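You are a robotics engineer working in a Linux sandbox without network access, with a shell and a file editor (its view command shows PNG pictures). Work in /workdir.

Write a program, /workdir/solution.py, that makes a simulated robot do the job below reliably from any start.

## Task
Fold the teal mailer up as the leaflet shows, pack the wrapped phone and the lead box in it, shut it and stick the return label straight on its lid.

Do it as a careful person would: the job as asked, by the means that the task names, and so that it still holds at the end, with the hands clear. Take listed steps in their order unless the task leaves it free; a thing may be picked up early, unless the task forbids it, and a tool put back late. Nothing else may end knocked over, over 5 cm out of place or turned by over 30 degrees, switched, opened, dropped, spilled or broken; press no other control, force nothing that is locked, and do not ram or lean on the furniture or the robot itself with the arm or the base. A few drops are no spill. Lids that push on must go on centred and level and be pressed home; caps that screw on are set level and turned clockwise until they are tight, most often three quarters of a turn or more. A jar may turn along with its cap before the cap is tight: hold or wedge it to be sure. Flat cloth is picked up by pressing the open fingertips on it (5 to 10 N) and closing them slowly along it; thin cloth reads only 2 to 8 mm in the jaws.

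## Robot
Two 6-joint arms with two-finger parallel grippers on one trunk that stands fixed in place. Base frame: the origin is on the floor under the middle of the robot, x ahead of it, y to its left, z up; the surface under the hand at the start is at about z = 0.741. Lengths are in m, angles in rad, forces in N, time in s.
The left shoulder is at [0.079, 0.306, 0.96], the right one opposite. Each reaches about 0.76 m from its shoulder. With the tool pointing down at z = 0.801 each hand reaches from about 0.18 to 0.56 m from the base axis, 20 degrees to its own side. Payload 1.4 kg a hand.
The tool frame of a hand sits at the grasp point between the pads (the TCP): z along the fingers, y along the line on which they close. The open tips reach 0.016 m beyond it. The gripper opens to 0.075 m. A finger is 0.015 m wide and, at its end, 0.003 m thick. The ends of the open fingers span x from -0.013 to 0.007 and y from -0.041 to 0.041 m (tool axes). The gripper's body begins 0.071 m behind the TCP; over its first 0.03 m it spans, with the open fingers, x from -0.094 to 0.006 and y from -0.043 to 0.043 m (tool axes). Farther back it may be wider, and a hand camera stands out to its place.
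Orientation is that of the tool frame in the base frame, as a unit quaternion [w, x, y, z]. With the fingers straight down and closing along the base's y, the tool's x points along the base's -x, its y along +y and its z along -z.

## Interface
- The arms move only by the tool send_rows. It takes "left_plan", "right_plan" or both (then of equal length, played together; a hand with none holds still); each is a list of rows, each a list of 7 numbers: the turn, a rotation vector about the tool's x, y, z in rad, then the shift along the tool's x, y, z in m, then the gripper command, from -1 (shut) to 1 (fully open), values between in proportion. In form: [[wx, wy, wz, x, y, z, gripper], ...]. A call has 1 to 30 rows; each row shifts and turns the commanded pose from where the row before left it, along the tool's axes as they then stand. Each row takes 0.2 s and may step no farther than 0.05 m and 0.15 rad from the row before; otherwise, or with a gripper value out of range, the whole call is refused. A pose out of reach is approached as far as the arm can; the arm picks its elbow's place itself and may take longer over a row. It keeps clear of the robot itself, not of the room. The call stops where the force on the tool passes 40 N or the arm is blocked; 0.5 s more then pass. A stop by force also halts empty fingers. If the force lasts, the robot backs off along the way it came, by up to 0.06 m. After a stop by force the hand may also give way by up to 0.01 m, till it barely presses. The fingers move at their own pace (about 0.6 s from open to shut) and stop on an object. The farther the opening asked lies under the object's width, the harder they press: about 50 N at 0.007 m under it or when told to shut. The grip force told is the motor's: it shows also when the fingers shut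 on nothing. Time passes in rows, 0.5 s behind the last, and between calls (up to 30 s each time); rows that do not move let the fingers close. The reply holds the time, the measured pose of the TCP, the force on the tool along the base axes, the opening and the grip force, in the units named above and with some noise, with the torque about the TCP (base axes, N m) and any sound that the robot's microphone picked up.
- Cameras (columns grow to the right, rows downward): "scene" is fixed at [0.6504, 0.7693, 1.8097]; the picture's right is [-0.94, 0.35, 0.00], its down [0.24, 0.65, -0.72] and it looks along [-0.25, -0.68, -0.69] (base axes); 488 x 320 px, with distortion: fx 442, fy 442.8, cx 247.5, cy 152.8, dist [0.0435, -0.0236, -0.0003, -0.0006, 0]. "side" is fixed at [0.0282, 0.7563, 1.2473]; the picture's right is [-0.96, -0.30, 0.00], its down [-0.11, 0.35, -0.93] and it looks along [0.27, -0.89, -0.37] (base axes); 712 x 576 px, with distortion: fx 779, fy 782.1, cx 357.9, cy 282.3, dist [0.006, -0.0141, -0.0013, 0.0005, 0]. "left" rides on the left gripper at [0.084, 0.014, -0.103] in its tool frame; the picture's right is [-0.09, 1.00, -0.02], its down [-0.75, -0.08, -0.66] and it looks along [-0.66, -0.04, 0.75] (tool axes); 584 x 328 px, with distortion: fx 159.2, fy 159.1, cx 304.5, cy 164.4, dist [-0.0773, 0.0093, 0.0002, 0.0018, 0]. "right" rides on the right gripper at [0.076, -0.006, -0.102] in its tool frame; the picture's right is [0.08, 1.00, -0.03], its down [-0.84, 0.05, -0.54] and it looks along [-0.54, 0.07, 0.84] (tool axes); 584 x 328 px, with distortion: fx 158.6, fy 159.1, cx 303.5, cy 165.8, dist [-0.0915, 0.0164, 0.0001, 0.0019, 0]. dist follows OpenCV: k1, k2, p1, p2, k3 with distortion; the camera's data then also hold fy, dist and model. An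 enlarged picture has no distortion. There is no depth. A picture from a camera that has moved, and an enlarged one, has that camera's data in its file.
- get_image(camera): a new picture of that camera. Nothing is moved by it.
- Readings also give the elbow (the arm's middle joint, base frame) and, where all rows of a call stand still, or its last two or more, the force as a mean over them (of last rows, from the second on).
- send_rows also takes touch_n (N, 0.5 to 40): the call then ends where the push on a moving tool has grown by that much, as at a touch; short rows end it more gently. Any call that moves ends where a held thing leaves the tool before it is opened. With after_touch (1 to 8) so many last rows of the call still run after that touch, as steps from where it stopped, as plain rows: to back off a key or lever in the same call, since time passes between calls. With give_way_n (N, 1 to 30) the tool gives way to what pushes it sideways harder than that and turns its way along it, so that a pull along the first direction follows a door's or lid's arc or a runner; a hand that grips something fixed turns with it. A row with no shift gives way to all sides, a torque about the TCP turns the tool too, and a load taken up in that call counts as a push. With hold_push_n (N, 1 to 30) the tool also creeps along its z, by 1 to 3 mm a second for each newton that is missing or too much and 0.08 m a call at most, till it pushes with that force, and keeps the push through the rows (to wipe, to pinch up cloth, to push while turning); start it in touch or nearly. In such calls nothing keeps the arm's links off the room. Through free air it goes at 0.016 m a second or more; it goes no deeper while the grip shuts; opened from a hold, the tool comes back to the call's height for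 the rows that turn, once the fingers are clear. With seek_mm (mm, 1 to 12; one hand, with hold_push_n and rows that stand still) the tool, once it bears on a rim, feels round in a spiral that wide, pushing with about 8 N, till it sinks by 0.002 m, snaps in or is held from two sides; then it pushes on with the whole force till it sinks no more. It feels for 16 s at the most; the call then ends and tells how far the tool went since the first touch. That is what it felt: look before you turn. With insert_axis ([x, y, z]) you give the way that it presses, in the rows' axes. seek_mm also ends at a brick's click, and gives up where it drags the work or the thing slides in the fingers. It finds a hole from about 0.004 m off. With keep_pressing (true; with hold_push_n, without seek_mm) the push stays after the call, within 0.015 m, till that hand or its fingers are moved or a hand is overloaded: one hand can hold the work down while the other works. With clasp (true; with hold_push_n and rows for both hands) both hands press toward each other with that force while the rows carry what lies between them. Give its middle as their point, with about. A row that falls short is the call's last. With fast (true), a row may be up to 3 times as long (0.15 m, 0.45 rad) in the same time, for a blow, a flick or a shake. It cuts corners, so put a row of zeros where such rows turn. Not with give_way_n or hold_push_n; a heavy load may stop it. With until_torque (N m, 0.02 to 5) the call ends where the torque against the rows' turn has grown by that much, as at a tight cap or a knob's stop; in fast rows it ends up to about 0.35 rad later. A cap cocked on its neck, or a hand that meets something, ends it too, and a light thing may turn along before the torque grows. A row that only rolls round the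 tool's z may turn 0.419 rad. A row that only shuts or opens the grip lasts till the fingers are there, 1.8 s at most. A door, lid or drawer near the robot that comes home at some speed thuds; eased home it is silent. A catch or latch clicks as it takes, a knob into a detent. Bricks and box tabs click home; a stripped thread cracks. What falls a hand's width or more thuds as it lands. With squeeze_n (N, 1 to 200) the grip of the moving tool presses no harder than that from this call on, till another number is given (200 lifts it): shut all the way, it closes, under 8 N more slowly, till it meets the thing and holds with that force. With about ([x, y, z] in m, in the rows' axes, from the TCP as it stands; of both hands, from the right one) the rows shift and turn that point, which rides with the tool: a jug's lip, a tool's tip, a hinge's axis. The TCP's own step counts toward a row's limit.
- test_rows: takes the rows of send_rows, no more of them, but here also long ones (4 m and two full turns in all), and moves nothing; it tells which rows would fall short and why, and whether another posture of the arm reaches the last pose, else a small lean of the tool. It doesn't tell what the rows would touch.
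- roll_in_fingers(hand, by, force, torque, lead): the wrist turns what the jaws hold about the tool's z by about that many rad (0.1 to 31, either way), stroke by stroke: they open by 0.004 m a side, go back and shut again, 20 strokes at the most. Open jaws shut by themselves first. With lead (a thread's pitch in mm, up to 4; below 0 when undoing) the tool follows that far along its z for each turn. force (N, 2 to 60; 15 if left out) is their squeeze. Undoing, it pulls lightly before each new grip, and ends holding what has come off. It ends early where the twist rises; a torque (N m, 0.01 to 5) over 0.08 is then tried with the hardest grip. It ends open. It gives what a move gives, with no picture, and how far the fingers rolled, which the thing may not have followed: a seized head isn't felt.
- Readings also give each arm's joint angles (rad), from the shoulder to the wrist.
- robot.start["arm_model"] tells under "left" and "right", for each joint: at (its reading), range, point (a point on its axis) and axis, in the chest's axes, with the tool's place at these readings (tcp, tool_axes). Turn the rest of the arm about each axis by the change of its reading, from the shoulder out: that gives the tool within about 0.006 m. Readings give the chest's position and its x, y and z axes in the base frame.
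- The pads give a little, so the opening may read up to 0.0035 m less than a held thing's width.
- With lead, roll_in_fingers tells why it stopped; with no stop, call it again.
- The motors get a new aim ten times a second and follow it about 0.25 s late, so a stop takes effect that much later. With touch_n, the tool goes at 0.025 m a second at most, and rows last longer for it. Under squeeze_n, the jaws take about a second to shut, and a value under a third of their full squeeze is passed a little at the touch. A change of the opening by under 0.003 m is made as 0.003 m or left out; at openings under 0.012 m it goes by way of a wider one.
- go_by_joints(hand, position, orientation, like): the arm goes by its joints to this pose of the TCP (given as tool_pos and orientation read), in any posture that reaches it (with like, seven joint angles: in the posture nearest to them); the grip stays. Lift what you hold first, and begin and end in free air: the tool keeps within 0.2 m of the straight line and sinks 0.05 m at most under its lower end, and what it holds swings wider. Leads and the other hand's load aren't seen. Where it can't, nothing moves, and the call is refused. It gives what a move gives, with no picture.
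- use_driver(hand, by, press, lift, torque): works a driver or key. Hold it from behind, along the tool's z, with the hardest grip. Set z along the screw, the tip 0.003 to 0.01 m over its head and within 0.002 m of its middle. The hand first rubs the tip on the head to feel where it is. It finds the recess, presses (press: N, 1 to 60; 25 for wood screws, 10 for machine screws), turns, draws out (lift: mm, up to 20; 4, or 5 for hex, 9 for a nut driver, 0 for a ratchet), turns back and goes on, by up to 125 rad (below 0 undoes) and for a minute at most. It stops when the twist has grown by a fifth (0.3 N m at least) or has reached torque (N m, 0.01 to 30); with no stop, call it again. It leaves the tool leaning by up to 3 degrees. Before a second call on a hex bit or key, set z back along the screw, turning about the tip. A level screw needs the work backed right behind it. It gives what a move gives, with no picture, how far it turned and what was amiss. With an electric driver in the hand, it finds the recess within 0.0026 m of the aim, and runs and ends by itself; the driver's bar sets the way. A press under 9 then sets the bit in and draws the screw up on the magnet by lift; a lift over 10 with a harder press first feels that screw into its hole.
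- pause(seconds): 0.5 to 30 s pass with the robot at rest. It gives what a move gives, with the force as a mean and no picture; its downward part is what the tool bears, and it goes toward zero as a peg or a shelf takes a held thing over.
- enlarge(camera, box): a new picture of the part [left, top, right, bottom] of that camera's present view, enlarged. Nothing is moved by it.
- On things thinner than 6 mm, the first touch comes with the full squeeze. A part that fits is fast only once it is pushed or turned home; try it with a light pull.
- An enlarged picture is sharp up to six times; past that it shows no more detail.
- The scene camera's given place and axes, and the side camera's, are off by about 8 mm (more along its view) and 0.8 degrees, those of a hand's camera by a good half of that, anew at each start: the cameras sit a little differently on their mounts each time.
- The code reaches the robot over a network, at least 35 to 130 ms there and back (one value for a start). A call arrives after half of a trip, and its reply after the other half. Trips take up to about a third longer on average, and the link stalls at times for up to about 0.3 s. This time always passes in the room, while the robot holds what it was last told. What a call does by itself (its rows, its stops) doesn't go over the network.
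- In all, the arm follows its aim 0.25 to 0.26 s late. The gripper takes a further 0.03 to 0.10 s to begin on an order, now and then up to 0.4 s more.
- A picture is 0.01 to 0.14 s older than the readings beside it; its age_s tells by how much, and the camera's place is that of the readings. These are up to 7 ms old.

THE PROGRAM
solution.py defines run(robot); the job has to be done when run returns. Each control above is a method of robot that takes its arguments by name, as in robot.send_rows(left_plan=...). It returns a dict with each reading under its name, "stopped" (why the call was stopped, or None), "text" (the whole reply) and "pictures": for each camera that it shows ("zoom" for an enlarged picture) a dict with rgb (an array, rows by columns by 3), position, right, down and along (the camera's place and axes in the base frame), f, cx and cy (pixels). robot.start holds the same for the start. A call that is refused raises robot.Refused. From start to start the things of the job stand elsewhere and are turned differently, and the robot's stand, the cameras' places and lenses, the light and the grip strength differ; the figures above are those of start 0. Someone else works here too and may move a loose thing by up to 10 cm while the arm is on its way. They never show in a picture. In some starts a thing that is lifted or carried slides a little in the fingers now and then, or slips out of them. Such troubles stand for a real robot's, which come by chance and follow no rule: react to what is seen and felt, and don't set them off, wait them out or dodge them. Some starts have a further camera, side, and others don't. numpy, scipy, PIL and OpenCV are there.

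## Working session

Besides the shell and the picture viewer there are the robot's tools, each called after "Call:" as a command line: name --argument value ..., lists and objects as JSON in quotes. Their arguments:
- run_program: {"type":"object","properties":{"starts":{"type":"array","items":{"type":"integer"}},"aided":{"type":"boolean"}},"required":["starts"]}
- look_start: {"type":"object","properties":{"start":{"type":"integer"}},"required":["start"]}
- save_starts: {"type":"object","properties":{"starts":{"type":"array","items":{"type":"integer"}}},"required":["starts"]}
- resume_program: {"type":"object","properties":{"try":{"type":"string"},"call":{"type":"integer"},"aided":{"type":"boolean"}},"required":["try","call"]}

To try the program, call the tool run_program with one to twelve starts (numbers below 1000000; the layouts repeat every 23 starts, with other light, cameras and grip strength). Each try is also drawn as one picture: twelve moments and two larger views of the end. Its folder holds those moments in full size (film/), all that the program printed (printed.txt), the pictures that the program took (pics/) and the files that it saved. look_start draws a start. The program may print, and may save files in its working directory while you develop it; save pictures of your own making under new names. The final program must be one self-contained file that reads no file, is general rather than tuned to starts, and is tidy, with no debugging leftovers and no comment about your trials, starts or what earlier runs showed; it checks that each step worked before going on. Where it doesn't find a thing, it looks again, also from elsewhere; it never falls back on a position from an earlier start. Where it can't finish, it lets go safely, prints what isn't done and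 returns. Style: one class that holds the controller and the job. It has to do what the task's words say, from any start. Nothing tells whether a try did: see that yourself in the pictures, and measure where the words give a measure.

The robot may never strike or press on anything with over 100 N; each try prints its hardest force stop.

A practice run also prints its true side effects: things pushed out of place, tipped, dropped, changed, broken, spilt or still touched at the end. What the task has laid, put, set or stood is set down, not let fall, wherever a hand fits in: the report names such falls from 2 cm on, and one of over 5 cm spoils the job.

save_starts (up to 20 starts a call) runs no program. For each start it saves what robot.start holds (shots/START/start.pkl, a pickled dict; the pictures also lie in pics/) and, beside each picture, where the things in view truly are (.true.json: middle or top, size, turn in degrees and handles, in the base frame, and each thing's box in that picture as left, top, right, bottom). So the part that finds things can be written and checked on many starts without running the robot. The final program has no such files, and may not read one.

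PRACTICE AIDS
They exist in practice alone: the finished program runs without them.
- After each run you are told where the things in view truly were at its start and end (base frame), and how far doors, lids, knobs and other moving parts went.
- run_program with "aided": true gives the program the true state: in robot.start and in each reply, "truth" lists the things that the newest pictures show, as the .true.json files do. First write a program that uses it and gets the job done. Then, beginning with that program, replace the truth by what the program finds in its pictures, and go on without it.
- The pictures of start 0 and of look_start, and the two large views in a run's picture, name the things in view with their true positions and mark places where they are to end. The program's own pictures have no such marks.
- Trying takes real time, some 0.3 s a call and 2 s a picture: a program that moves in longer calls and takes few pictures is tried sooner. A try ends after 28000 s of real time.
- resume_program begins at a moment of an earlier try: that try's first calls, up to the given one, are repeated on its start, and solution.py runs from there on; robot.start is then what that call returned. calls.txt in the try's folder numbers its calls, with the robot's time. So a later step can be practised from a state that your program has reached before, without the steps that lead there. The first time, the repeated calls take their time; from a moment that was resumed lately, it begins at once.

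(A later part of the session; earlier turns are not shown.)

View /workdir/view/a.png

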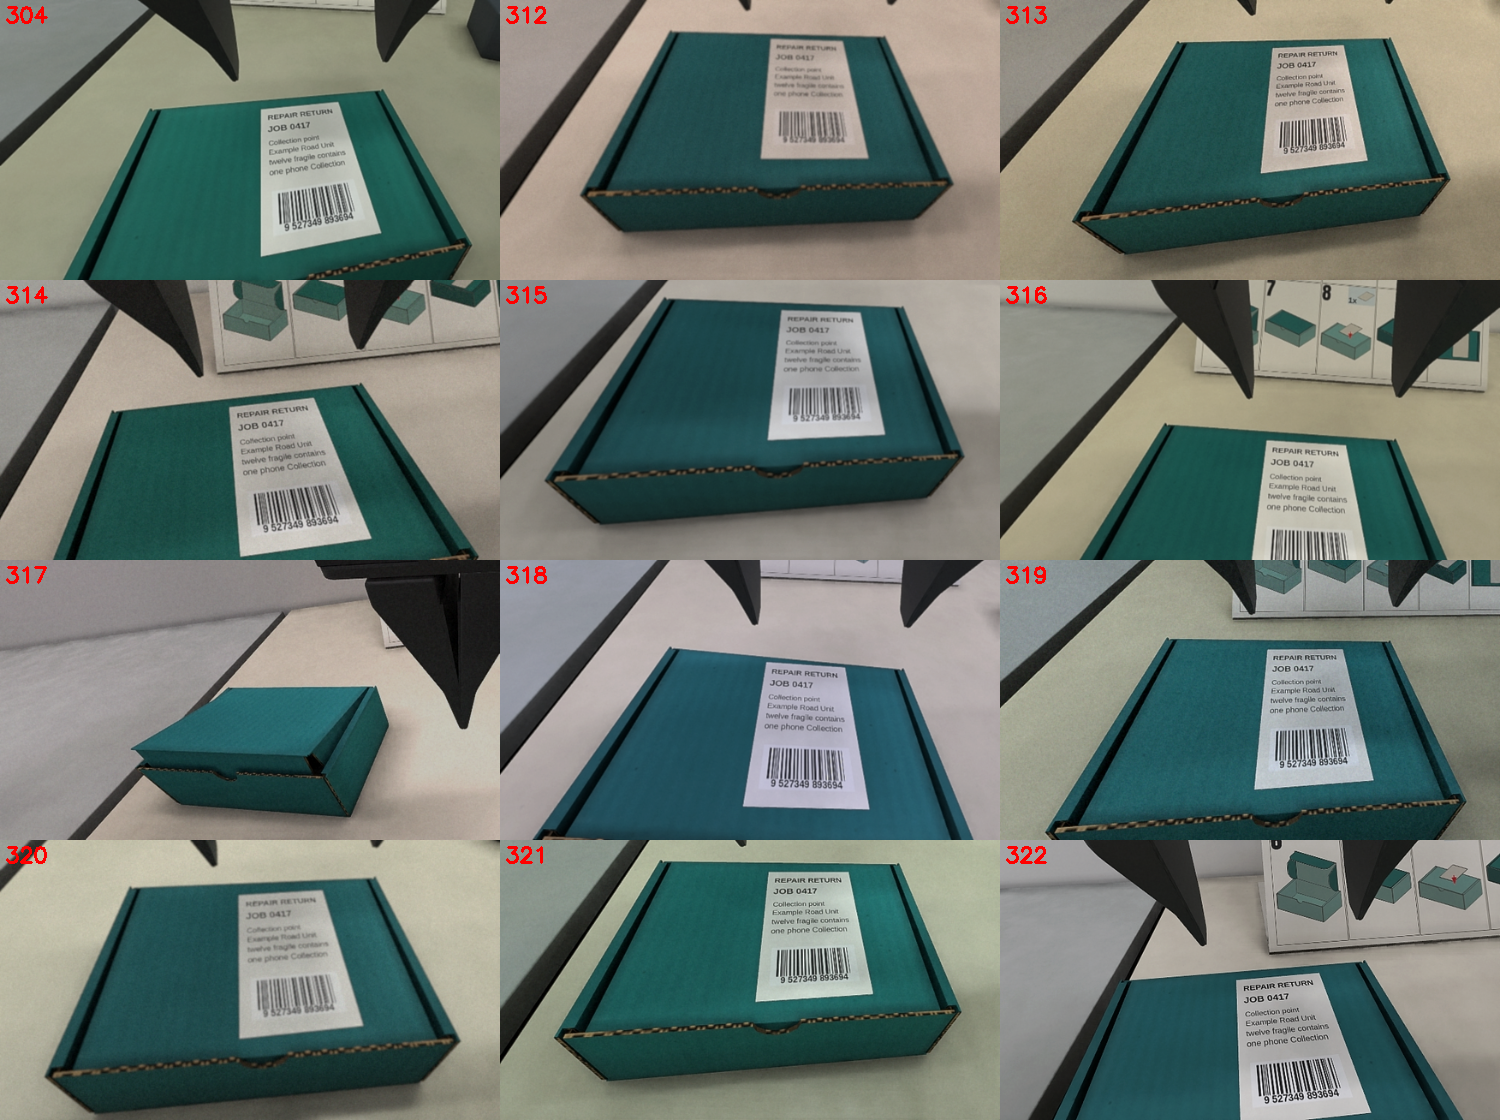

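```bash
cd /workdir/src; wc -l *.py; cat g_job.py; cat inbox.py
```

```text
   325 a_head.py
   309 b_ctl.py
    18 build.py
   308 c_see.py
    35 cov.py
    27 cov2.py
   219 d_things.py
   114 dev.py
    36 drift.py
   612 e_fold.py
   148 f_label.py
    15 final.py
   128 g_job.py
    19 inbox.py
  2130 lib.py
   109 off.py
     7 rep.py
    11 tfind.py
    14 tlook.py
     7 tmp0.py
    81 x_exp.py
  4672 total

    # ------------------------------------------------------------ the job

    def withdraw(self):
        """Put back what the hands carry, open them and draw them back."""
        for hand, arm in self.arms.items():
            source = arm.source
            if source is not None:
                self.fly(hand, Aim(raised(source, 20)), 120)
            self.move(hand, arm.goal if source is None else source, speed=50)
            self.release(hand, np.clip(self.opening(hand) + 8, 30, OPEN))
            if source is not None:
                self.move(hand, source @ pose((0, 0, -35)), speed=50)
        self.ready(*HANDS)

    def attempt(self, action, *arguments):
        """Do something; False, with the hands drawn back and the mailer found anew, if that was disturbed."""
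        try:
            action(*arguments)
        except (Disturbed, OutOfReach) as why:
            self.note('DISTURBED', why)
            self.withdraw()
            self.look()
            return False
        return True

    def insist(self, fold, least, *arguments):
        """Make a fold, and make it again till the look that ends it shows its hinges at their least angles."""
        tries, smooth = 0, True
        while any(self.folds[name] < angle for name, angle in least.items()):
            if tries == 5:
                raise Unfinished(f"the {' and the '.join(least)} would not stay folded")
            self.put_in_place(35 if smooth else 15)
            smooth = self.attempt(fold, *arguments)
            tries += 1

    def make_room(self):
        """Choose where to fold, clear of the feeder, and free that place."""
        self.report()
        feeder = footprint(self.find_label() @ pose((0, 37, 0)), (120, 118, 0))
        self.park("right")
        x, _, z = self.box[:3, 3]
        near, y = np.clip(350, x - 55, max(x + 10, 285)), np.clip(feeder[:, 1].max() + 290, 15, 53)
        self.bench, self.far_bench = pose((near, y, z), rz(-90)), pose((428, y + 55, z), rz(-90))
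        self.clear_away(y + 295)
        self.ready(*HANDS)
        self.look()
        self.put_in_place(10)

    def fold_back_wall(self):
        self.insist(self.raise_back_wall, {"back wall": 30})
        self.bench = self.far_bench
        self.put_in_place(10)
        self.insist(self.crease_back_wall, {"back wall": 78})

    def fold_front_wall(self):
        self.insist(self.raise_front_wall, {"front wall": 30})
        self.insist(self.crease_front_wall, {"front wall": 68})

    def fold_all_ears(self):
        for hand in HANDS:
            self.insist(self.fold_ears, {hand + " back ear": EAR_FOLD, hand + " front ear": EAR_FOLD}, hand)

    def fold_sides(self):
        for hand in HANDS:
            self.clicks = 0
            self.insist(self.fold_side, {hand + " wall top": 85}, hand)
        self.folds.update({"front wall": 89, "back wall": 90})

    def contains(self, thing):
        return (abs((inv(self.box) @ self.places[thing])[:2, 3]) < (70, 50)).all()

    def room_left(self, thing):
        """How far a thing keeps from where the lid's wings, its tuck flap and a finger on the front wall are to go."""
        u, v, _ = footprint(inv(self.box) @ self.places[thing], thing.size).T
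        return min(82 - abs(u).max(), v.min() + 32) if self.contains(thing) else -np.inf

    def pack(self):
        """Lay the phone on the mailer's floor and the lead box on the phone."""
        for thing, level in ((PHONE, CARD), (LEAD_BOX, CARD + PHONE.size[2])):
            tries = nudges = 0
            while self.room_left(thing) < 0 and tries < 5 and nudges < 2:
                if self.contains(thing):
                    nudges += 1
                    self.attempt(self.nudge, thing)
                else:
                    tries += 1
                    self.put_in_place()
                    self.attempt(self.put_in, thing, level)
                self.things()
                self.ready(*HANDS)
                self.look()
                self.note('room %.0f' % self.room_left(thing))
            if self.room_left(thing) < -8:
                raise Unfinished(f"the {thing.name} could not be laid well inside the mailer")

    def fold_flaps(self):
        for hand in HANDS:
            self.insist(self.fold_wing, {hand + " lid wing": 85}, hand)
        self.put_in_place(15)
        self.insist(self.crease_tuck, {"tuck flap": 35})

    def shut(self):
        self.insist(self.shut_lid, {"lid": 85})

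    def work(self):
        """Do the job's steps in their order; where one cannot be done, let go and tell what is left."""
        steps = {"find the mailer": self.calibrate,
                 "make room for it": self.make_room,
                 "fold up the back wall": self.fold_back_wall,
                 "fold up the front wall": self.fold_front_wall,
                 "turn in the ears": self.fold_all_ears,
                 "roll the sides home": self.fold_sides,
                 "pack the phone and the lead box": self.pack,
                 "fold the lid's wings and tuck flap": self.fold_flaps,
                 "shut the lid": self.shut,
                 "stick on the return label": self.stick_label,
                 "check the parcel": self.inspect}
        for index, step in enumerate(steps.values()):
            try:
                if not any(self.attempt(step) for _ in range(3)):
                    raise Unfinished("a hand met something again and again")
            except (Unfinished, self.robot.Refused) as reason:
                print(f"Stopped: {reason}. Not done: {', '.join(list(steps)[index:])}.")
                with suppress(Unfinished, self.robot.Refused):
                    self.withdraw()
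                return
        print("The mailer is folded, packed, shut and labelled.")
from off import *
j=Packer.__new__(Packer)
def inbox(c,folds={},z=740,at=(428,90)):
    v=picview(c);v=View(v.pose,v.f,v.centre,v.rgb,*Packer.find_teal(v.rgb))
    j.folds={k:90. for k in NAMES};j.folds.update({'base':0,'lid':0,'tuck flap':0});j.folds.update(folds)
    j.box=pose((*at,z),rz(-90));j.box=j.search([v],j.box,60,10)
    best=None
    for du,dv in product((0,-10,10),repeat=2):
        r=j.fit([v],j.box@pose((du,dv,0)),j.folds,['lid','left lid wing','right lid wing','tuck flap'],slack=(30,30,30,.06,.06,.1),reaches=(20,12,8,5,3,3))
        if best is None or r.count>best.count: best=r
    j.box,j.folds=best.box,best.folds
    steps=np.arange(-110,110,.5);g=np.dstack([*np.meshgrid(steps,-steps[80:330]),np.full((250,len(steps)),17.)])
    rgb=j.sample(v.rgb,j.project(v,apply(j.box,g)),0)
    im=np.uint8(np.clip(rgb*1.6,0,255))[...,::-1].copy()
    red=(rgb[...,0]-rgb[...,1])/(rgb[...,0]+rgb[...,1]+30)>.1
    us=steps[red.sum(0)>6]
    for u in (-82,-69,0,69,82): cv2.line(im,(220+2*u,0),(220+2*u,440),(0,255,255),1)
    cv2.putText(im,str(c['n']),(3,18),0,.6,(0,0,255),2)
    return im,(us.min(),us.max()) if len(us) else None,best
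```

```bash
cd /workdir/src; cat d_things.py; cat drift.py
```

```text
    # ------------------------------------------------------------ loose things

    def spot(self, views, thing, around, half):
        """Poses of whatever looks like a thing's top, in a square around a point at that height."""
        steps = np.arange(-half, half + 1.0)
        grid = np.dstack([*np.meshgrid(steps, steps), np.zeros((len(steps),) * 2)]) + around
        rgb = np.max([self.sample(view.rgb, self.project(view, grid), 0) for view in views], axis=0)
        rgb = cv2.GaussianBlur(rgb, (0, 0), 0.7)
        mask = cv2.morphologyEx(thing.mark(rgb), cv2.MORPH_OPEN, np.ones((3, 3), np.uint8))
        found = []
        for contour in cv2.findContours(mask, cv2.RETR_LIST, cv2.CHAIN_APPROX_SIMPLE)[0]:
            middle, size, angle = cv2.minAreaRect(contour)
            misfit = (abs(np.sort(size)[::-1] - thing.mark_size) / np.sqrt(thing.mark_size)).max()
            if misfit < 1.7 and -cv2.contourArea(contour, True) > 0.55 * np.prod(size):
                place = around + np.r_[np.subtract(middle, half), 0]
                found.append((misfit, pose(place, rz(angle + 90 * (size[1] > size[0])))))
        return [top for _, top in sorted(found, key=lambda pair: pair[0])]

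    def survey(self, hand, things, rejected=()):
        """Look from one place after another till each thing has shown twice at a spot that is not a rejected one."""
        sightings = {thing: [] for thing in things}
        rounds = [(looker, *lookout) for looker in (hand, OTHER[hand]) for lookout in LOOKOUTS[looker]]
        for looker, x, y, height, out, back, roll in rounds:
            sign, table, height = SIDE[looker], self.box[2, 3] - CARD, height + things[0].size[2]
            axes = rz(-90) @ ry(sign * out) @ rx(back) @ rz(sign * roll) @ DOWN
            self.fly(looker, Aim(pose((x, -sign * y, table + height), axes), 0), height)
            views = [self.view(looker, corner=corner) for corner in product((-1, 1), repeat=2)]
            for thing, before in list(sightings.items()):
                found = self.spot(views, thing, np.array([500, -sign * 260, table + thing.size[2]]), 370)
                found = [top for top in found if all(norm((top - old)[:2, 3]) > 25 for old in rejected)]
                again = [top for top in found if any(norm((top - old)[:2, 3]) < 14 for old in before)]
                before += found
                if again:
                    self.places[thing] = again[0]
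                    del sightings[thing]
            if not sightings:
                return
        raise Unfinished("the " + " and the ".join(thing.name for thing in sightings) + " could not be found")

    def check_place(self, hand, thing):
        """Look closely at where a thing was; its shift since then, or None if it is gone."""
        old = self.places[thing]
        view = self.view(hand, apply(old, lattice((-100, -80, 0), (100, 80, 0), 100)))
        found = self.spot([view], thing, old[:3, 3], 150)
        if not found:
            return None
        turn = wrap(heading(found[0]) - heading(old), 180)
        self.places[thing] = pose(found[0][:3, 3], rz(heading(old) + turn))
        return norm((found[0] - old)[:2, 3]) + abs(turn)

    def plan_grasp(self, thing, goal):
        """The best way to carry a thing: its cost, the hand's pose against the thing, and the thing's last pose."""
        top, options = self.places[thing], []
        other = LEAD_BOX if thing is PHONE else PHONE
        for flip, pitch, tilt in product((0, 180), (0, -15, 15, -30, 30), (0, -10, 10)):
            grasp = pose((0, 0, 5 + abs(tilt) / 3 - thing.size[2]), rz(flip) @ rx(180 + tilt) @ ry(pitch))
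            cost = self.shortfall("left", top @ grasp) + abs(pitch) / 30 + abs(tilt) / 5
            if cost < 12:
                for end in (goal, goal @ pose(axes=rz(180))):
                    turn = abs(heading(inv(top) @ end))
                    options.append((cost + self.shortfall("left", end @ grasp) + turn / 200, grasp, end))
        shifted = [(cost + abs(shift) / 20, pose((shift, 0, 0)) @ grasp, end)
                   for cost, grasp, end in options for shift in (0, -15, 15, -28, 28)]
        bulks = [self.bulk(Aim(top @ grasp, thing.size[1] + 17)) for _, grasp, _ in shifted]
        cramped = [max(0, 8 - clearance(bulk, self.places[other], other.size)) for bulk in bulks]
        return min([(cost + tight / 2, *rest) for (cost, *rest), tight in zip(shifted, cramped)],
                   key=lambda option: option[0], default=(np.inf, None, None))

    def slide_into_reach(self, thing):
        """Slide a thing that lies too far or too near to be grasped, with the fingertips on its top."""
        top = self.places[thing]
        away = (top[:3, 3] - self.arms["left"].points[0]) * (1, 1, 0)
        bearing = np.degrees(np.arctan2(away[1], away[0]))
        spots = [pose(top[:3, 3], rz(bearing - 90) @ rx(lean) @ rz(roll) @ DOWN)
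                 for roll, lean in product((-90, 0, 90), (*range(20, 60, 5), 0, -20, -40))]
        spot = min(spots, key=lambda frame: round(sum(self.shortfall("left", raised(frame, w)) for w in (0, 30))))
        shift = pose((70, 0, 0) if norm(away) < 300 else -away / norm(away) * np.clip(norm(away) - 470, 50, 130))
        self.fly("left", Aim(raised(spot, 25), 0), 70)
        self.move("left", spot, Aim(spot, 0, (0, 0, -7)), Aim(shift @ spot, 0, (0, 0, -7)), shift @ spot,
                  raised(shift @ spot, 60), speed=50)
        self.survey("left", [thing])

    def holds(self, thing):
        return abs(self.opening("left") - thing.size[1]) < 11

    def approach(self, thing, goal):
        """Bring the open hand just over a thing; where to grasp, and the hand's pose against the goal, or None."""
        hand, hidden = "left", False
        for _ in range(5):
            top = self.places[thing]
            _, grasp, end = self.plan_grasp(thing, goal)
            if grasp is None:
                self.slide_into_reach(thing)
                continue
            self.fly(hand, Aim(top @ grasp @ pose((10, 0, -70)), OPEN), 110)
            shift = self.check_place(hand, thing)
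            if shift is None and not hidden:
                self.survey(hand, [thing])
                hidden = norm((top - self.places[thing])[:2, 3]) < 14
            elif shift is None or shift < 20:
                spot = self.places[thing] @ grasp
                self.move(hand, Aim(raised(spot, 30), thing.size[1] + 17))
                self.settle(hand, 2)
                shift = self.check_place(hand, thing)
                self.note('last look', thing.name, shift)
                if shift is None or shift < 20:
                    return spot, inv(goal) @ end @ grasp
        return None

    def pick_up(self, thing, goal):
        """Lift a thing just clear of the other one; the hand's pose against the thing at its goal, or None."""
        hand, plan = "left", self.approach(thing, goal)
        if plan is None:
            return None
        spot, hold = plan
        self.move(hand, spot, speed=50)
        self.squeeze(hand, thing.squeeze, thing.size[1] - 18)
        self.wait(0.5)
        self.note('grasp', thing.name, self.opening(hand))
        if self.holds(thing):
            self.arms[hand].source = spot
            self.move(hand, raised(spot, LOW_CARRY), speed=120)
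        if self.holds(thing):
            return hold
        self.open_and_find(thing)
        return None

    def open_and_find(self, thing):
        """Open and lift the left hand, and see where a thing lies now."""
        self.release("left", OPEN)
        spot = raised(self.arms["left"].goal, max(0, self.box[2, 3] + 90 - self.arms["left"].goal[2, 3]))
        self.move("left", spot, spot @ pose((15, 0, 0)))
        if self.check_place("left", thing) is None:
            self.survey("left", [thing])

    def bring(self, thing, spot, height=LOW_CARRY):
        """Take the held thing over a place of the hand; False, with the thing found anew, if it has slipped out."""
        self.move("left", *[raised(frame, self.box[2, 3] + height + 5 - frame[2, 3])
                            for frame in (self.arms["left"].goal, spot)], speed=120)
        self.settle("left", 2)
        if self.holds(thing):
            return True
        self.open_and_find(thing)
        return False

    def set_down(self, thing, goal, hold, slant=np.eye(4)):
        """Lower the held thing to its goal, let it go, and see where it lies."""
        hand = "left"
        self.move(hand, goal @ hold, speed=60)
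        self.where(hand)
        self.release(hand, min(OPEN, max(self.opening(hand), PHONE.size[1]) + 8))
        self.move(hand, raised(goal @ hold, 20), raised(slant @ goal @ hold, 80), speed=80)
        self.places[thing] = pose(goal[:3, 3], rz(heading(goal)))
        self.open_and_find(thing)

    def carry(self, thing, goal):
        """Move a thing to another place on the table."""
        hold = self.pick_up(thing, goal)
        if hold is not None and self.bring(thing, goal @ hold):
            self.set_down(thing, goal, hold)

    def put_in(self, thing, level):
        """Lay a thing on a level in the mailer: turned beside it, and front edge first to keep clear of the lid."""
        _, width, height = thing.size
        goal = self.box @ pose((0, PACKED - width / 2, level + 1), rx(13)) @ pose((0, width / 2, height))
        beside, slant = (self.box @ pose((u, -28, 0)) @ inv(self.box) for u in (-250, 0))
        if thing is LEAD_BOX and self.trial('askew'): goal = self.box @ pose((12, -16, 0)) @ inv(self.box) @ goal; slant = np.eye(4)  # dev
        if thing is PHONE and self.trial('askewp'): goal = self.box @ pose((-13, -4, 0)) @ inv(self.box) @ goal  # dev
        hold = self.pick_up(thing, goal)
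        if hold is None:
            return
        source = self.arms["left"].source @ inv(hold)
        for offset, height in ((beside, LOW_CARRY), (slant, HIGH_CARRY)):
            if not self.bring(thing, offset @ goal @ hold, height):
                return
            if self.has_moved("right"):
                if self.bring(thing, source @ hold, height):
                    self.set_down(thing, source, hold)
                return
        self.set_down(thing, goal, hold, slant)

    def nudge(self, thing):
        """Slide a thing that lies too near a wall of the mailer to its place, with the fingertips on its top."""
        def pad(place, above=0, push=(0, 0, 0)):
            return Aim(self.box @ pose(place + (0, 6, above), axes), 0, self.box[:3, :3] @ push)

        start, axes = (inv(self.box) @ self.places[thing])[:3, 3], ry(-20) @ rx(20) @ rz(-90) @ DOWN
        end, down = np.array([0, PACKED, start[2]]), np.array([0, 0, -4])
        self.fly("left", pad(start - (0, 15, 0), 45), 90)
        self.settle("left")
        self.watch("right")
        self.peek('nudge', thing.name)
        self.move("left", pad(start, 2), pad(start, 0, down), pad(end, 0, down + 3 * (end - start) / norm(end - start)),
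                  pad(end), pad(end, 12), speed=30)
        self.peek('nudged', 'wrapped phone', thing.name)
        self.move("left", self.at("left", 0, -22, 90, 0, 13, 90))
        self.open_and_find(thing)

    def clear_away(self, left):
        """Set the phone and the lead box down beyond a line on the left."""
        self.survey("left", [PHONE, LEAD_BOX])
        front = np.clip(self.box[0, 3] - 70, 310, 420)
        spots = lattice((front, left + 75, self.box[2, 3] - CARD), (front + 100, left + 175, self.box[2, 3] - CARD), 20)
        for _ in range(7):
            plans = []
            for thing, other in ((PHONE, LEAD_BOX), (LEAD_BOX, PHONE)):
                top = self.places[thing]
                if footprint(top, thing.size)[:, 1].min() < left - 10 or top[0, 3] > 560:
                    goals = [pose(spot + (0, 0, thing.size[2]), rz(90)) for spot in spots]
                    taken = np.vstack([footprint(self.places[other], other.size), self.outline()])
                    goal = min(goals, key=lambda goal: 20 * max(0, 35 - clearance(taken, goal, thing.size))
                               + goal[1, 3] + abs(goal[0, 3] - front - 100 * (thing is PHONE)) / 2)
                    plans.append((self.plan_grasp(thing, goal)[0] + top[0, 3] / 200, thing, goal))
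            if not plans:
                return
            self.carry(*min(plans, key=lambda plan: plan[0])[1:])
            self.things()
        raise Unfinished("the phone and the lead box could not be moved off the blank")
from off import *
import sys,multiprocessing as mp
cv2.setNumThreads(1)
def state(c,box=None):
    j=Packer.__new__(Packer)
    v=picview(c);v=View(v.pose,v.f,v.centre,v.rgb,*Packer.find_teal(v.rgb));best=None
    for lw,rw,t in ((0,0,0),(90,0,0),(90,90,0),(90,90,55)):
        j.folds={k:90. for k in NAMES};j.folds.update({'base':0,'lid':0,'tuck flap':t,'left lid wing':lw,'right lid wing':rw})
        j.box=j.search([v],pose((440,80,740),rz(-90)),60,10) if box is None else box
        for du,dv in product((0,-12,12),repeat=2):
            r=j.fit([v],j.box@pose((du,dv,0)),j.folds,['lid','left lid wing','right lid wing','tuck flap'],slack=(30,30,30,.06,.06,.1),reaches=(20,12,8,5,3))
            if best is None or r.count*r.share>best.count*best.share: best=r
            if box is not None and r.share>.6: break
    steps=np.arange(-80,80,.5);g=np.dstack([*np.meshgrid(steps,steps[80:280]),np.full((200,len(steps)),37.5)])
    rgb=j.sample(v.rgb,j.project(v,apply(best.box,g)),0);l=closing(rgb.min(2),21)
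    m=np.uint8(l>.75*np.percentile(l,90));cs=cv2.findContours(m,cv2.RETR_EXTERNAL,1)[0]
    (x,y),s,a=cv2.minAreaRect(max(cs,key=cv2.contourArea))
    return best,np.array([x/2-80,y/2-40]),np.sort(s)/2
def one(run):
    calls=[l.split() for l in open(f'/workdir/runs/{run}/calls.txt') if 'enlarge' in l];P=pics(run);N=[int(c[0]) for c in calls]
    pairs=[k for k in range(len(N)-1) if N[k+1]==N[k]+1 and N[k]-1 not in N and N[k]+2 not in N and float(calls[k][1])>700]
    out=[];box=None;last=None
    for k in pairs:
        b,c,s=state(P[k+1],box)
        if b.share>.5: box=b.box
        if b.share>.5 and abs(s[1]-85)<9 and abs(s[0]-45)<7:
            tag=''.join(x for x,n in zip('LRT',('left lid wing','right lid wing','tuck flap')) if b.folds[n]>30)
            if last is None: out.append('(%.0f,%.0f)'%tuple(c))
            else:
                d=(inv(last[0])@b.box)[:2,3];out.append('%s/%.0fs box%+.0f%+.0f in%+.0f%+.0f'%(tag,float(calls[k][1])-last[2],*d,*(c-last[1])))
            last=(b.box,c,float(calls[k][1]))
    return run[-3:]+' '+' | '.join(out)
if __name__=='__main__':
    runs=[d.split('/')[-1] for a in sys.argv[1:] for d in sorted(glob.glob(f'/workdir/runs/{a}_start*'))]
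    with mp.Pool(4) as p:
        for r in p.imap(one,runs): print(r,flush=True)
```

```bash
cd /workdir/src; cat a_head.py
```

```text
"""Fold the teal mailer, pack it, shut it and stick the return label on its lid.

Lengths are in mm and angles in degrees, except joint angles and rotation vectors (rad).
The mailer's frame lies in the middle of its base: u to the right, v toward the lid, w up.
A hand's pose is that of the point between its fingertips.
"""
import re
from collections import namedtuple
from contextlib import suppress
from itertools import product
from types import SimpleNamespace

import cv2
import numpy as np
from numpy.linalg import inv, norm
from scipy.optimize import least_squares
from scipy.spatial.transform import Rotation

# ---------------------------------------------------------------- geometry


def sin(degrees):
    return np.sin(np.radians(degrees))


def cos(degrees):
    return np.cos(np.radians(degrees))


def rot(vector):
    return cv2.Rodrigues(np.array(vector, float))[0]


def log(matrix):
    return Rotation.from_matrix(matrix).as_rotvec()


def rx(degrees):
    return rot([np.radians(degrees), 0, 0])


def ry(degrees):
    return rot([0, np.radians(degrees), 0])


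def rz(degrees):
    return rot([0, 0, np.radians(degrees)])


def pose(place=(0, 0, 0), axes=np.eye(3)):
    frame = np.eye(4)
    frame[:3, :3], frame[:3, 3] = axes, place
    return frame


def twist(six):
    return pose(six[:3], rot(six[3:6]))


def untwist(frame):
    return np.r_[frame[:3, 3], log(frame[:3, :3])]


def apply(frame, points):
    return np.asarray(points, float) @ frame[:3, :3].T + frame[:3, 3]


def squared(axes):
    """The rotation nearest to three rounded axes."""
    left, _, right = np.linalg.svd(np.array(axes, float).T)
    return left @ right


def heading(frame):
    return np.degrees(np.arctan2(frame[1, 0], frame[0, 0]))


def wrap(degrees, period=360):
    return (degrees + period / 2) % period - period / 2


def distance(first, second):
    """How far two poses on the table lie apart; a degree counts as 3 mm."""
    return max(norm((first - second)[:2, 3]), 3 * abs(heading(inv(first) @ second)))


def blend(first, second, share):
    turn = log(first[:3, :3].T @ second[:3, :3])
    return pose(first[:3, 3] + share * (second - first)[:3, 3], first[:3, :3] @ rot(share * turn))


def raised(frame, height):
    return pose((0, 0, height)) @ frame


def lattice(low, high, spacing):
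    return np.array(list(product(*[np.linspace(a, b, 1 + int(np.ceil((b - a) / spacing))) for a, b in zip(low, high)])))


def clearance(points, top, size):
    """How far points stay from a cuboid that is given by the pose of its top; below 0 inside it."""
    beyond = abs(apply(inv(top), points) + (0, 0, size[2] / 2)) - np.divide(size, 2)
    return (norm(np.maximum(beyond, 0), axis=1) + np.minimum(beyond.max(1), 0)).min()


def footprint(top, size):
    return apply(top, lattice((-size[0] / 2, -size[1] / 2, -size[2]), (size[0] / 2, size[1] / 2, -size[2]), 15))


# ---------------------------------------------------------------- the robot

HANDS = ("left", "right")
SIDE = {"left": -1, "right": 1}
OTHER = {"left": "right", "right": "left"}
JOINTS = [0, 1, 3, 4, 5, 6]
TIP = pose((0, 0, 16))
WRIST = (-44, 0, -182)
OPEN = 75
STAND = pose((0, 0, 850)), (286, 720, 850)  # the top and the size of what the arms stand on
STRETCHED = 0.55  # the elbow's angle where the arm is all but straight
DOWN = np.array([[0., -1, 0], [-1, 0, 0], [0, 0, -1]])  # in u, v, w: the camera toward the robot
STIFFNESS = np.array([80, 80, 80, 10, 10, 10]) * 1e3  # N mm / rad
DEAD_BAND = np.array([7, 19, 13, 12, 14, 13]) * 1e-3  # rad by which friction holds a joint back
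LAG = np.array([0, 0, 0, 0.45, 0.45, 0.45])  # rows by which the wrist trails the other joints
LINK_MASS = np.array([1.47, 0.98, 0.47, 0.4, 0.6])
# Usual size of an arm's errors: joint zeros, sag per N m, gear scale, backlash, camera mount.
ERROR_SIZE = np.array([[0.03] * 6, [0.003] * 3 + [0.02] * 3, [0.008] * 6, [0.002] * 6,
                       [4] * 3 + [0.008] * 3])

# Where a hand looks at the blank from to learn these errors: u, v, w, lean out, lean back, roll.
POSTURES = [(130, 60, 150, 20, 0, 0), (190, 20, 75, 10, 0, 30), (60, 40, 110, -5, 5, 0), (0, 70, 130, 10, 30, -15),
            (70, 110, 150, 35, 25, 10), (60, 50, 100, 55, 10, 0), (150, 70, 80, 50, -15, 20),
            (60, 70, 140, 35, -20, 70), (120, 60, 90, 10, 0, 95), (40, 40, 150, 10, 30, 80),
            (110, 20, 90, 25, 45, 60), (170, 60, 170, 25, 10, 40)]


def shape_finger():
    """Points on the two faces of a finger, which widens and thickens from its tip on."""
    lengths, points = (0, 14, 28, 47, 61, 70), []
    for length in np.arange(0, 71, 3.5):
        width = np.interp(length, lengths, (6, 18, 30, 47, 70, 98))
        thickness = np.interp(length, lengths, (2.3, 4.5, 6.7, 14, 20, 24))
        points += product(np.linspace(-width, 6, 2 + int(width / 10)), (0, thickness), [-length])
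    return np.array(points)


FINGER = shape_finger()
HAND_BODY = np.vstack([lattice((-98, -41, -108), (6, 41, -86), 25), lattice((-70, -26, -210), (-18, 26, -130), 26),
                       lattice((70, -25, -150), (103, 25, -112), 40)])

Aim = namedtuple("Aim", "pose gap push", defaults=(None, (0, 0, 0)))
View = namedtuple("View", "pose f centre rgb teal vote")

# ---------------------------------------------------------------- the mailer

CARD = 0.75  # half the card's thickness
TABS = 2  # on each side; each clicks as it goes home
EAR_FOLD = 77  # an ear that is folded less than this stands in the way of its side
# How a lid that has not gone home may stand: sprung half open, or held up by what lies under its tuck flap.
AJAR = [{"lid": lid, "tuck flap": tuck} for lid, tuck in (*product((35, 55), (45, 75)), (70, 102), (79, 98))]
Panel = namedtuple("Panel", "parent hinge outward outline")


def cut_blank():
    """The panels of the flat blank, parents first."""
    def across(half):
        return half + [(-u, v) for u, v in half[::-1]]

    def along(half):
        return half + [(u, -v) for u, v in half[::-1]]

    ear = [(88.5, 58.5), (135.8, 58.5), (140, 62.6), (140, 96.5), (114.8, 110.5), (88.5, 112.2)]
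    wing = [(82.5, 116.6), (91, 117.7), (99.3, 121.5), (107.5, 128.1), (115.7, 136.9), (124, 148.6),
            (132.3, 162.6), (132.3, 201.3), (82.5, 219.3)]
    front = [(88.5, -56), (88.5, -113.6), (10.5, -113.6), (9, -108.5), (5.2, -104.5), (1, -103.2)]
    tuck = [(78.3, 224), (78.3, 255), (76.8, 263.3), (72.6, 270.1), (65.7, 274.7), (57.5, 276.3)]
    panels = {
        "base": Panel(None, (0, 0), (0, 0), across([(90.8, -56), (90.8, 56)])),
        "front wall": Panel("base", (0, -56), (0, -1), across(front)),
        "back wall": Panel("base", (0, 56), (0, 1), across([(88.5, 56), (88.5, 114)])),
        "lid": Panel("back wall", (0, 114), (0, 1), across([(82.5, 114), (82.5, 224)])),
        "tuck flap": Panel("lid", (0, 224), (0, 1), across(tuck))}
    for side, sign in SIDE.items():
        for name, parent, outline in (
                ("front ear", "front wall", [(u, -v) for u, v in ear]),
                ("back ear", "back wall", ear),
                ("lid wing", "lid", wing),
                ("outer wall", "base", along([(90.8, 56.7), (148.7, 56.7)])),
                ("wall top", side + " outer wall", along([(148.7, 53.8), (153.6, 53.8)])),
                ("inner wall", side + " wall top", along([(153.6, 53.5), (209.4, 50.5)]))):
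            outline = [(sign * u, v) for u, v in outline]
            panels[f"{side} {name}"] = Panel(parent, outline[0], (sign, 0), outline)
    return panels


PANELS = cut_blank()
NAMES = list(PANELS)


def panel_frames(folds):
    """For each panel, the motion that takes it from the flat blank to where the folds put it."""
    frames = {None: np.eye(4)}
    for name, panel in PANELS.items():
        turn = rot(np.radians(folds.get(name, 0)) * np.array([panel.outward[1], -panel.outward[0], 0]))
        hinge = np.array([*panel.hinge, 0])
        frames[name] = frames[panel.parent] @ pose(hinge - turn @ hinge, turn)
    return np.array([frames[name] for name in NAMES])


def hangs_on(name, other):
    return name is not None and (name == other or hangs_on(PANELS[name].parent, other))


def draw_blank():
    chart = np.full((1200, 1200), 255, np.uint8)
    for index, panel in enumerate(PANELS.values()):
        cv2.fillPoly(chart, [np.int32(np.round(np.array(panel.outline) * 2 + 600))], index)
    return chart


CHART = draw_blank()
CARRIES = np.array([[hangs_on(name, other) for name in NAMES] for other in NAMES])


def panel_at(points):
    """The index of the panel at points of the flat blank, 255 beside it."""
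    cell = np.clip(points[..., :2] * 2 + 600.5, 0, 1199).astype(int)
    return CHART[cell[..., 1], cell[..., 0]]


def sample_edges(spacing=5):
    """Points on the panels' outlines: place, tangent, outward normal, panel, hinge (0 if cut)."""
    rows = []
    for index, panel in enumerate(PANELS.values()):
        corners = np.c_[panel.outline, np.zeros(len(panel.outline))]
        sense = np.sign(cv2.contourArea(np.float32(panel.outline), True))
        for start, end in zip(corners, np.roll(corners, -1, 0)):
            count = int(norm(end - start) / spacing)
            for k in range(count):
                place = start + (end - start) * (k + 0.5) / count
                tangent = (end - start) / norm(end - start)
                outward = sense * np.cross(tangent, [0, 0, 1])
                beyond = int(panel_at(place + outward))
                rows.append((place, tangent, outward, index, 0 if beyond == 255 else max(index, beyond)))
    return SimpleNamespace(**dict(zip(("place", "tangent", "outward", "panel", "hinge"),
                                      map(np.array, zip(*rows)))))


EDGES = sample_edges()


# ---------------------------------------------------------------- the loose things


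def closing(image, size):
    return cv2.morphologyEx(image, cv2.MORPH_CLOSE, cv2.getStructuringElement(cv2.MORPH_ELLIPSE, (size, size)))


def pink(rgb):
    redness = (rgb[..., 0] - rgb[..., 1]) / (rgb[..., 0] + rgb[..., 1] + 60)
    redness -= np.median(np.r_[0, redness[(rgb.min(2) > 60) & (abs(redness) < 0.1)]])
    return closing(np.uint8(redness > 0.6 * np.median(np.r_[0.15, redness[redness > 0.1]])), 25)


def printed(rgb):
    """Where there is print with something pale all round it."""
    paper = closing(rgb, 13) + 10
    level = paper[..., :2].min(2)
    even = cv2.erode(level, np.ones((7, 7))) > 0.8 * cv2.dilate(level, np.ones((7, 7)))
    pale = (level > 70) & (level > 0.72 * paper[..., :2].max(2))
    return closing(np.uint8(even & pale & (rgb[..., 0] + 10 < 0.92 * paper[..., 0])), 7)


def white(rgb):
    """Where it is paler than anything nearby, print aside, and something dark is not far."""
    level = closing(rgb.min(2), 21)
    palest, darkest = cv2.dilate(level, np.ones((41, 41))), cv2.erode(level, np.ones((81, 81)))
    return cv2.morphologyEx(np.uint8((level > 0.8 * palest) & (level > 1.7 * darkest + 10)), cv2.MORPH_OPEN,
                            cv2.getStructuringElement(cv2.MORPH_ELLIPSE, (17, 17)))


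# A thing is known by a mark on its top: a test for the mark's pixels, and the mark's length and width.
Thing = namedtuple("Thing", "name size mark mark_size squeeze")
PHONE = Thing("wrapped phone", (138, 58, 17), pink, (141, 64), 20)
LEAD_BOX = Thing("lead box", (85, 45, 20), printed, (58, 17), 8)
LABEL = Thing("return label", (90, 60, 75), white, (88, 58), 15)
LOW_CARRY, HIGH_CARRY = 35, 80  # how high a thing is carried: over the other one, over the mailer's walls
PACKED = 11  # the v of what lies in the mailer: toward the back, out of the tuck flap's way
LABEL_SEAT = pose((20, 0, 57))  # on the shut mailer
# Where a hand looks for things from: x, y to its own side, height over their tops, lean out, lean back, roll.
NEAR_LOOKOUTS = [(320, 170, 150, -25, 0, 90), (410, 250, 180, -25, 10, 105), (290, 350, 190, -5, 10, 105),
                 (400, 290, 190, -10, 20, 45), (460, 300, 150, -25, 0, 75), (340, 270, 155, 10, 12, 0),
                 (310, 140, 180, 20, -5, -90), (450, 130, 190, 10, 10, -90)]
FAR_LOOKOUTS = [(320, 340, 190, 20, 30, -45), (500, 340, 190, 0, 15, -90), (320, 340, 190, 20, 15, 0),
                (440, 400, 190, -25, 0, 90), (480, 480, 190, 0, 15, 80)]
LOOKOUTS = {"left": NEAR_LOOKOUTS + FAR_LOOKOUTS, "right": NEAR_LOOKOUTS}


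class Unfinished(Exception):
    """A step of the job could not be done."""


class OutOfReach(Unfinished):
    """An arm cannot follow a path."""


class Disturbed(Unfinished):
    """A hand met something, or the mailer was moved while a hand was on its way to it."""


class Packer:
    """The controller of both arms, their sight, and the job."""

    def __init__(self, robot):
        self.robot = robot
        self.reply = robot.start
        self.clicks = 0
        self.arms = {}
        for hand in HANDS:
            self.set_up_arm(hand)
        self.box = pose((360, -40, 741), rz(-90))  # the mailer's pose; at first the middle of the search for it
        self.bench = self.far_bench = None  # where it is folded, and where once its back wall is up
        self.folds = dict.fromkeys(NAMES, 0.0)
        self.places = {}
```

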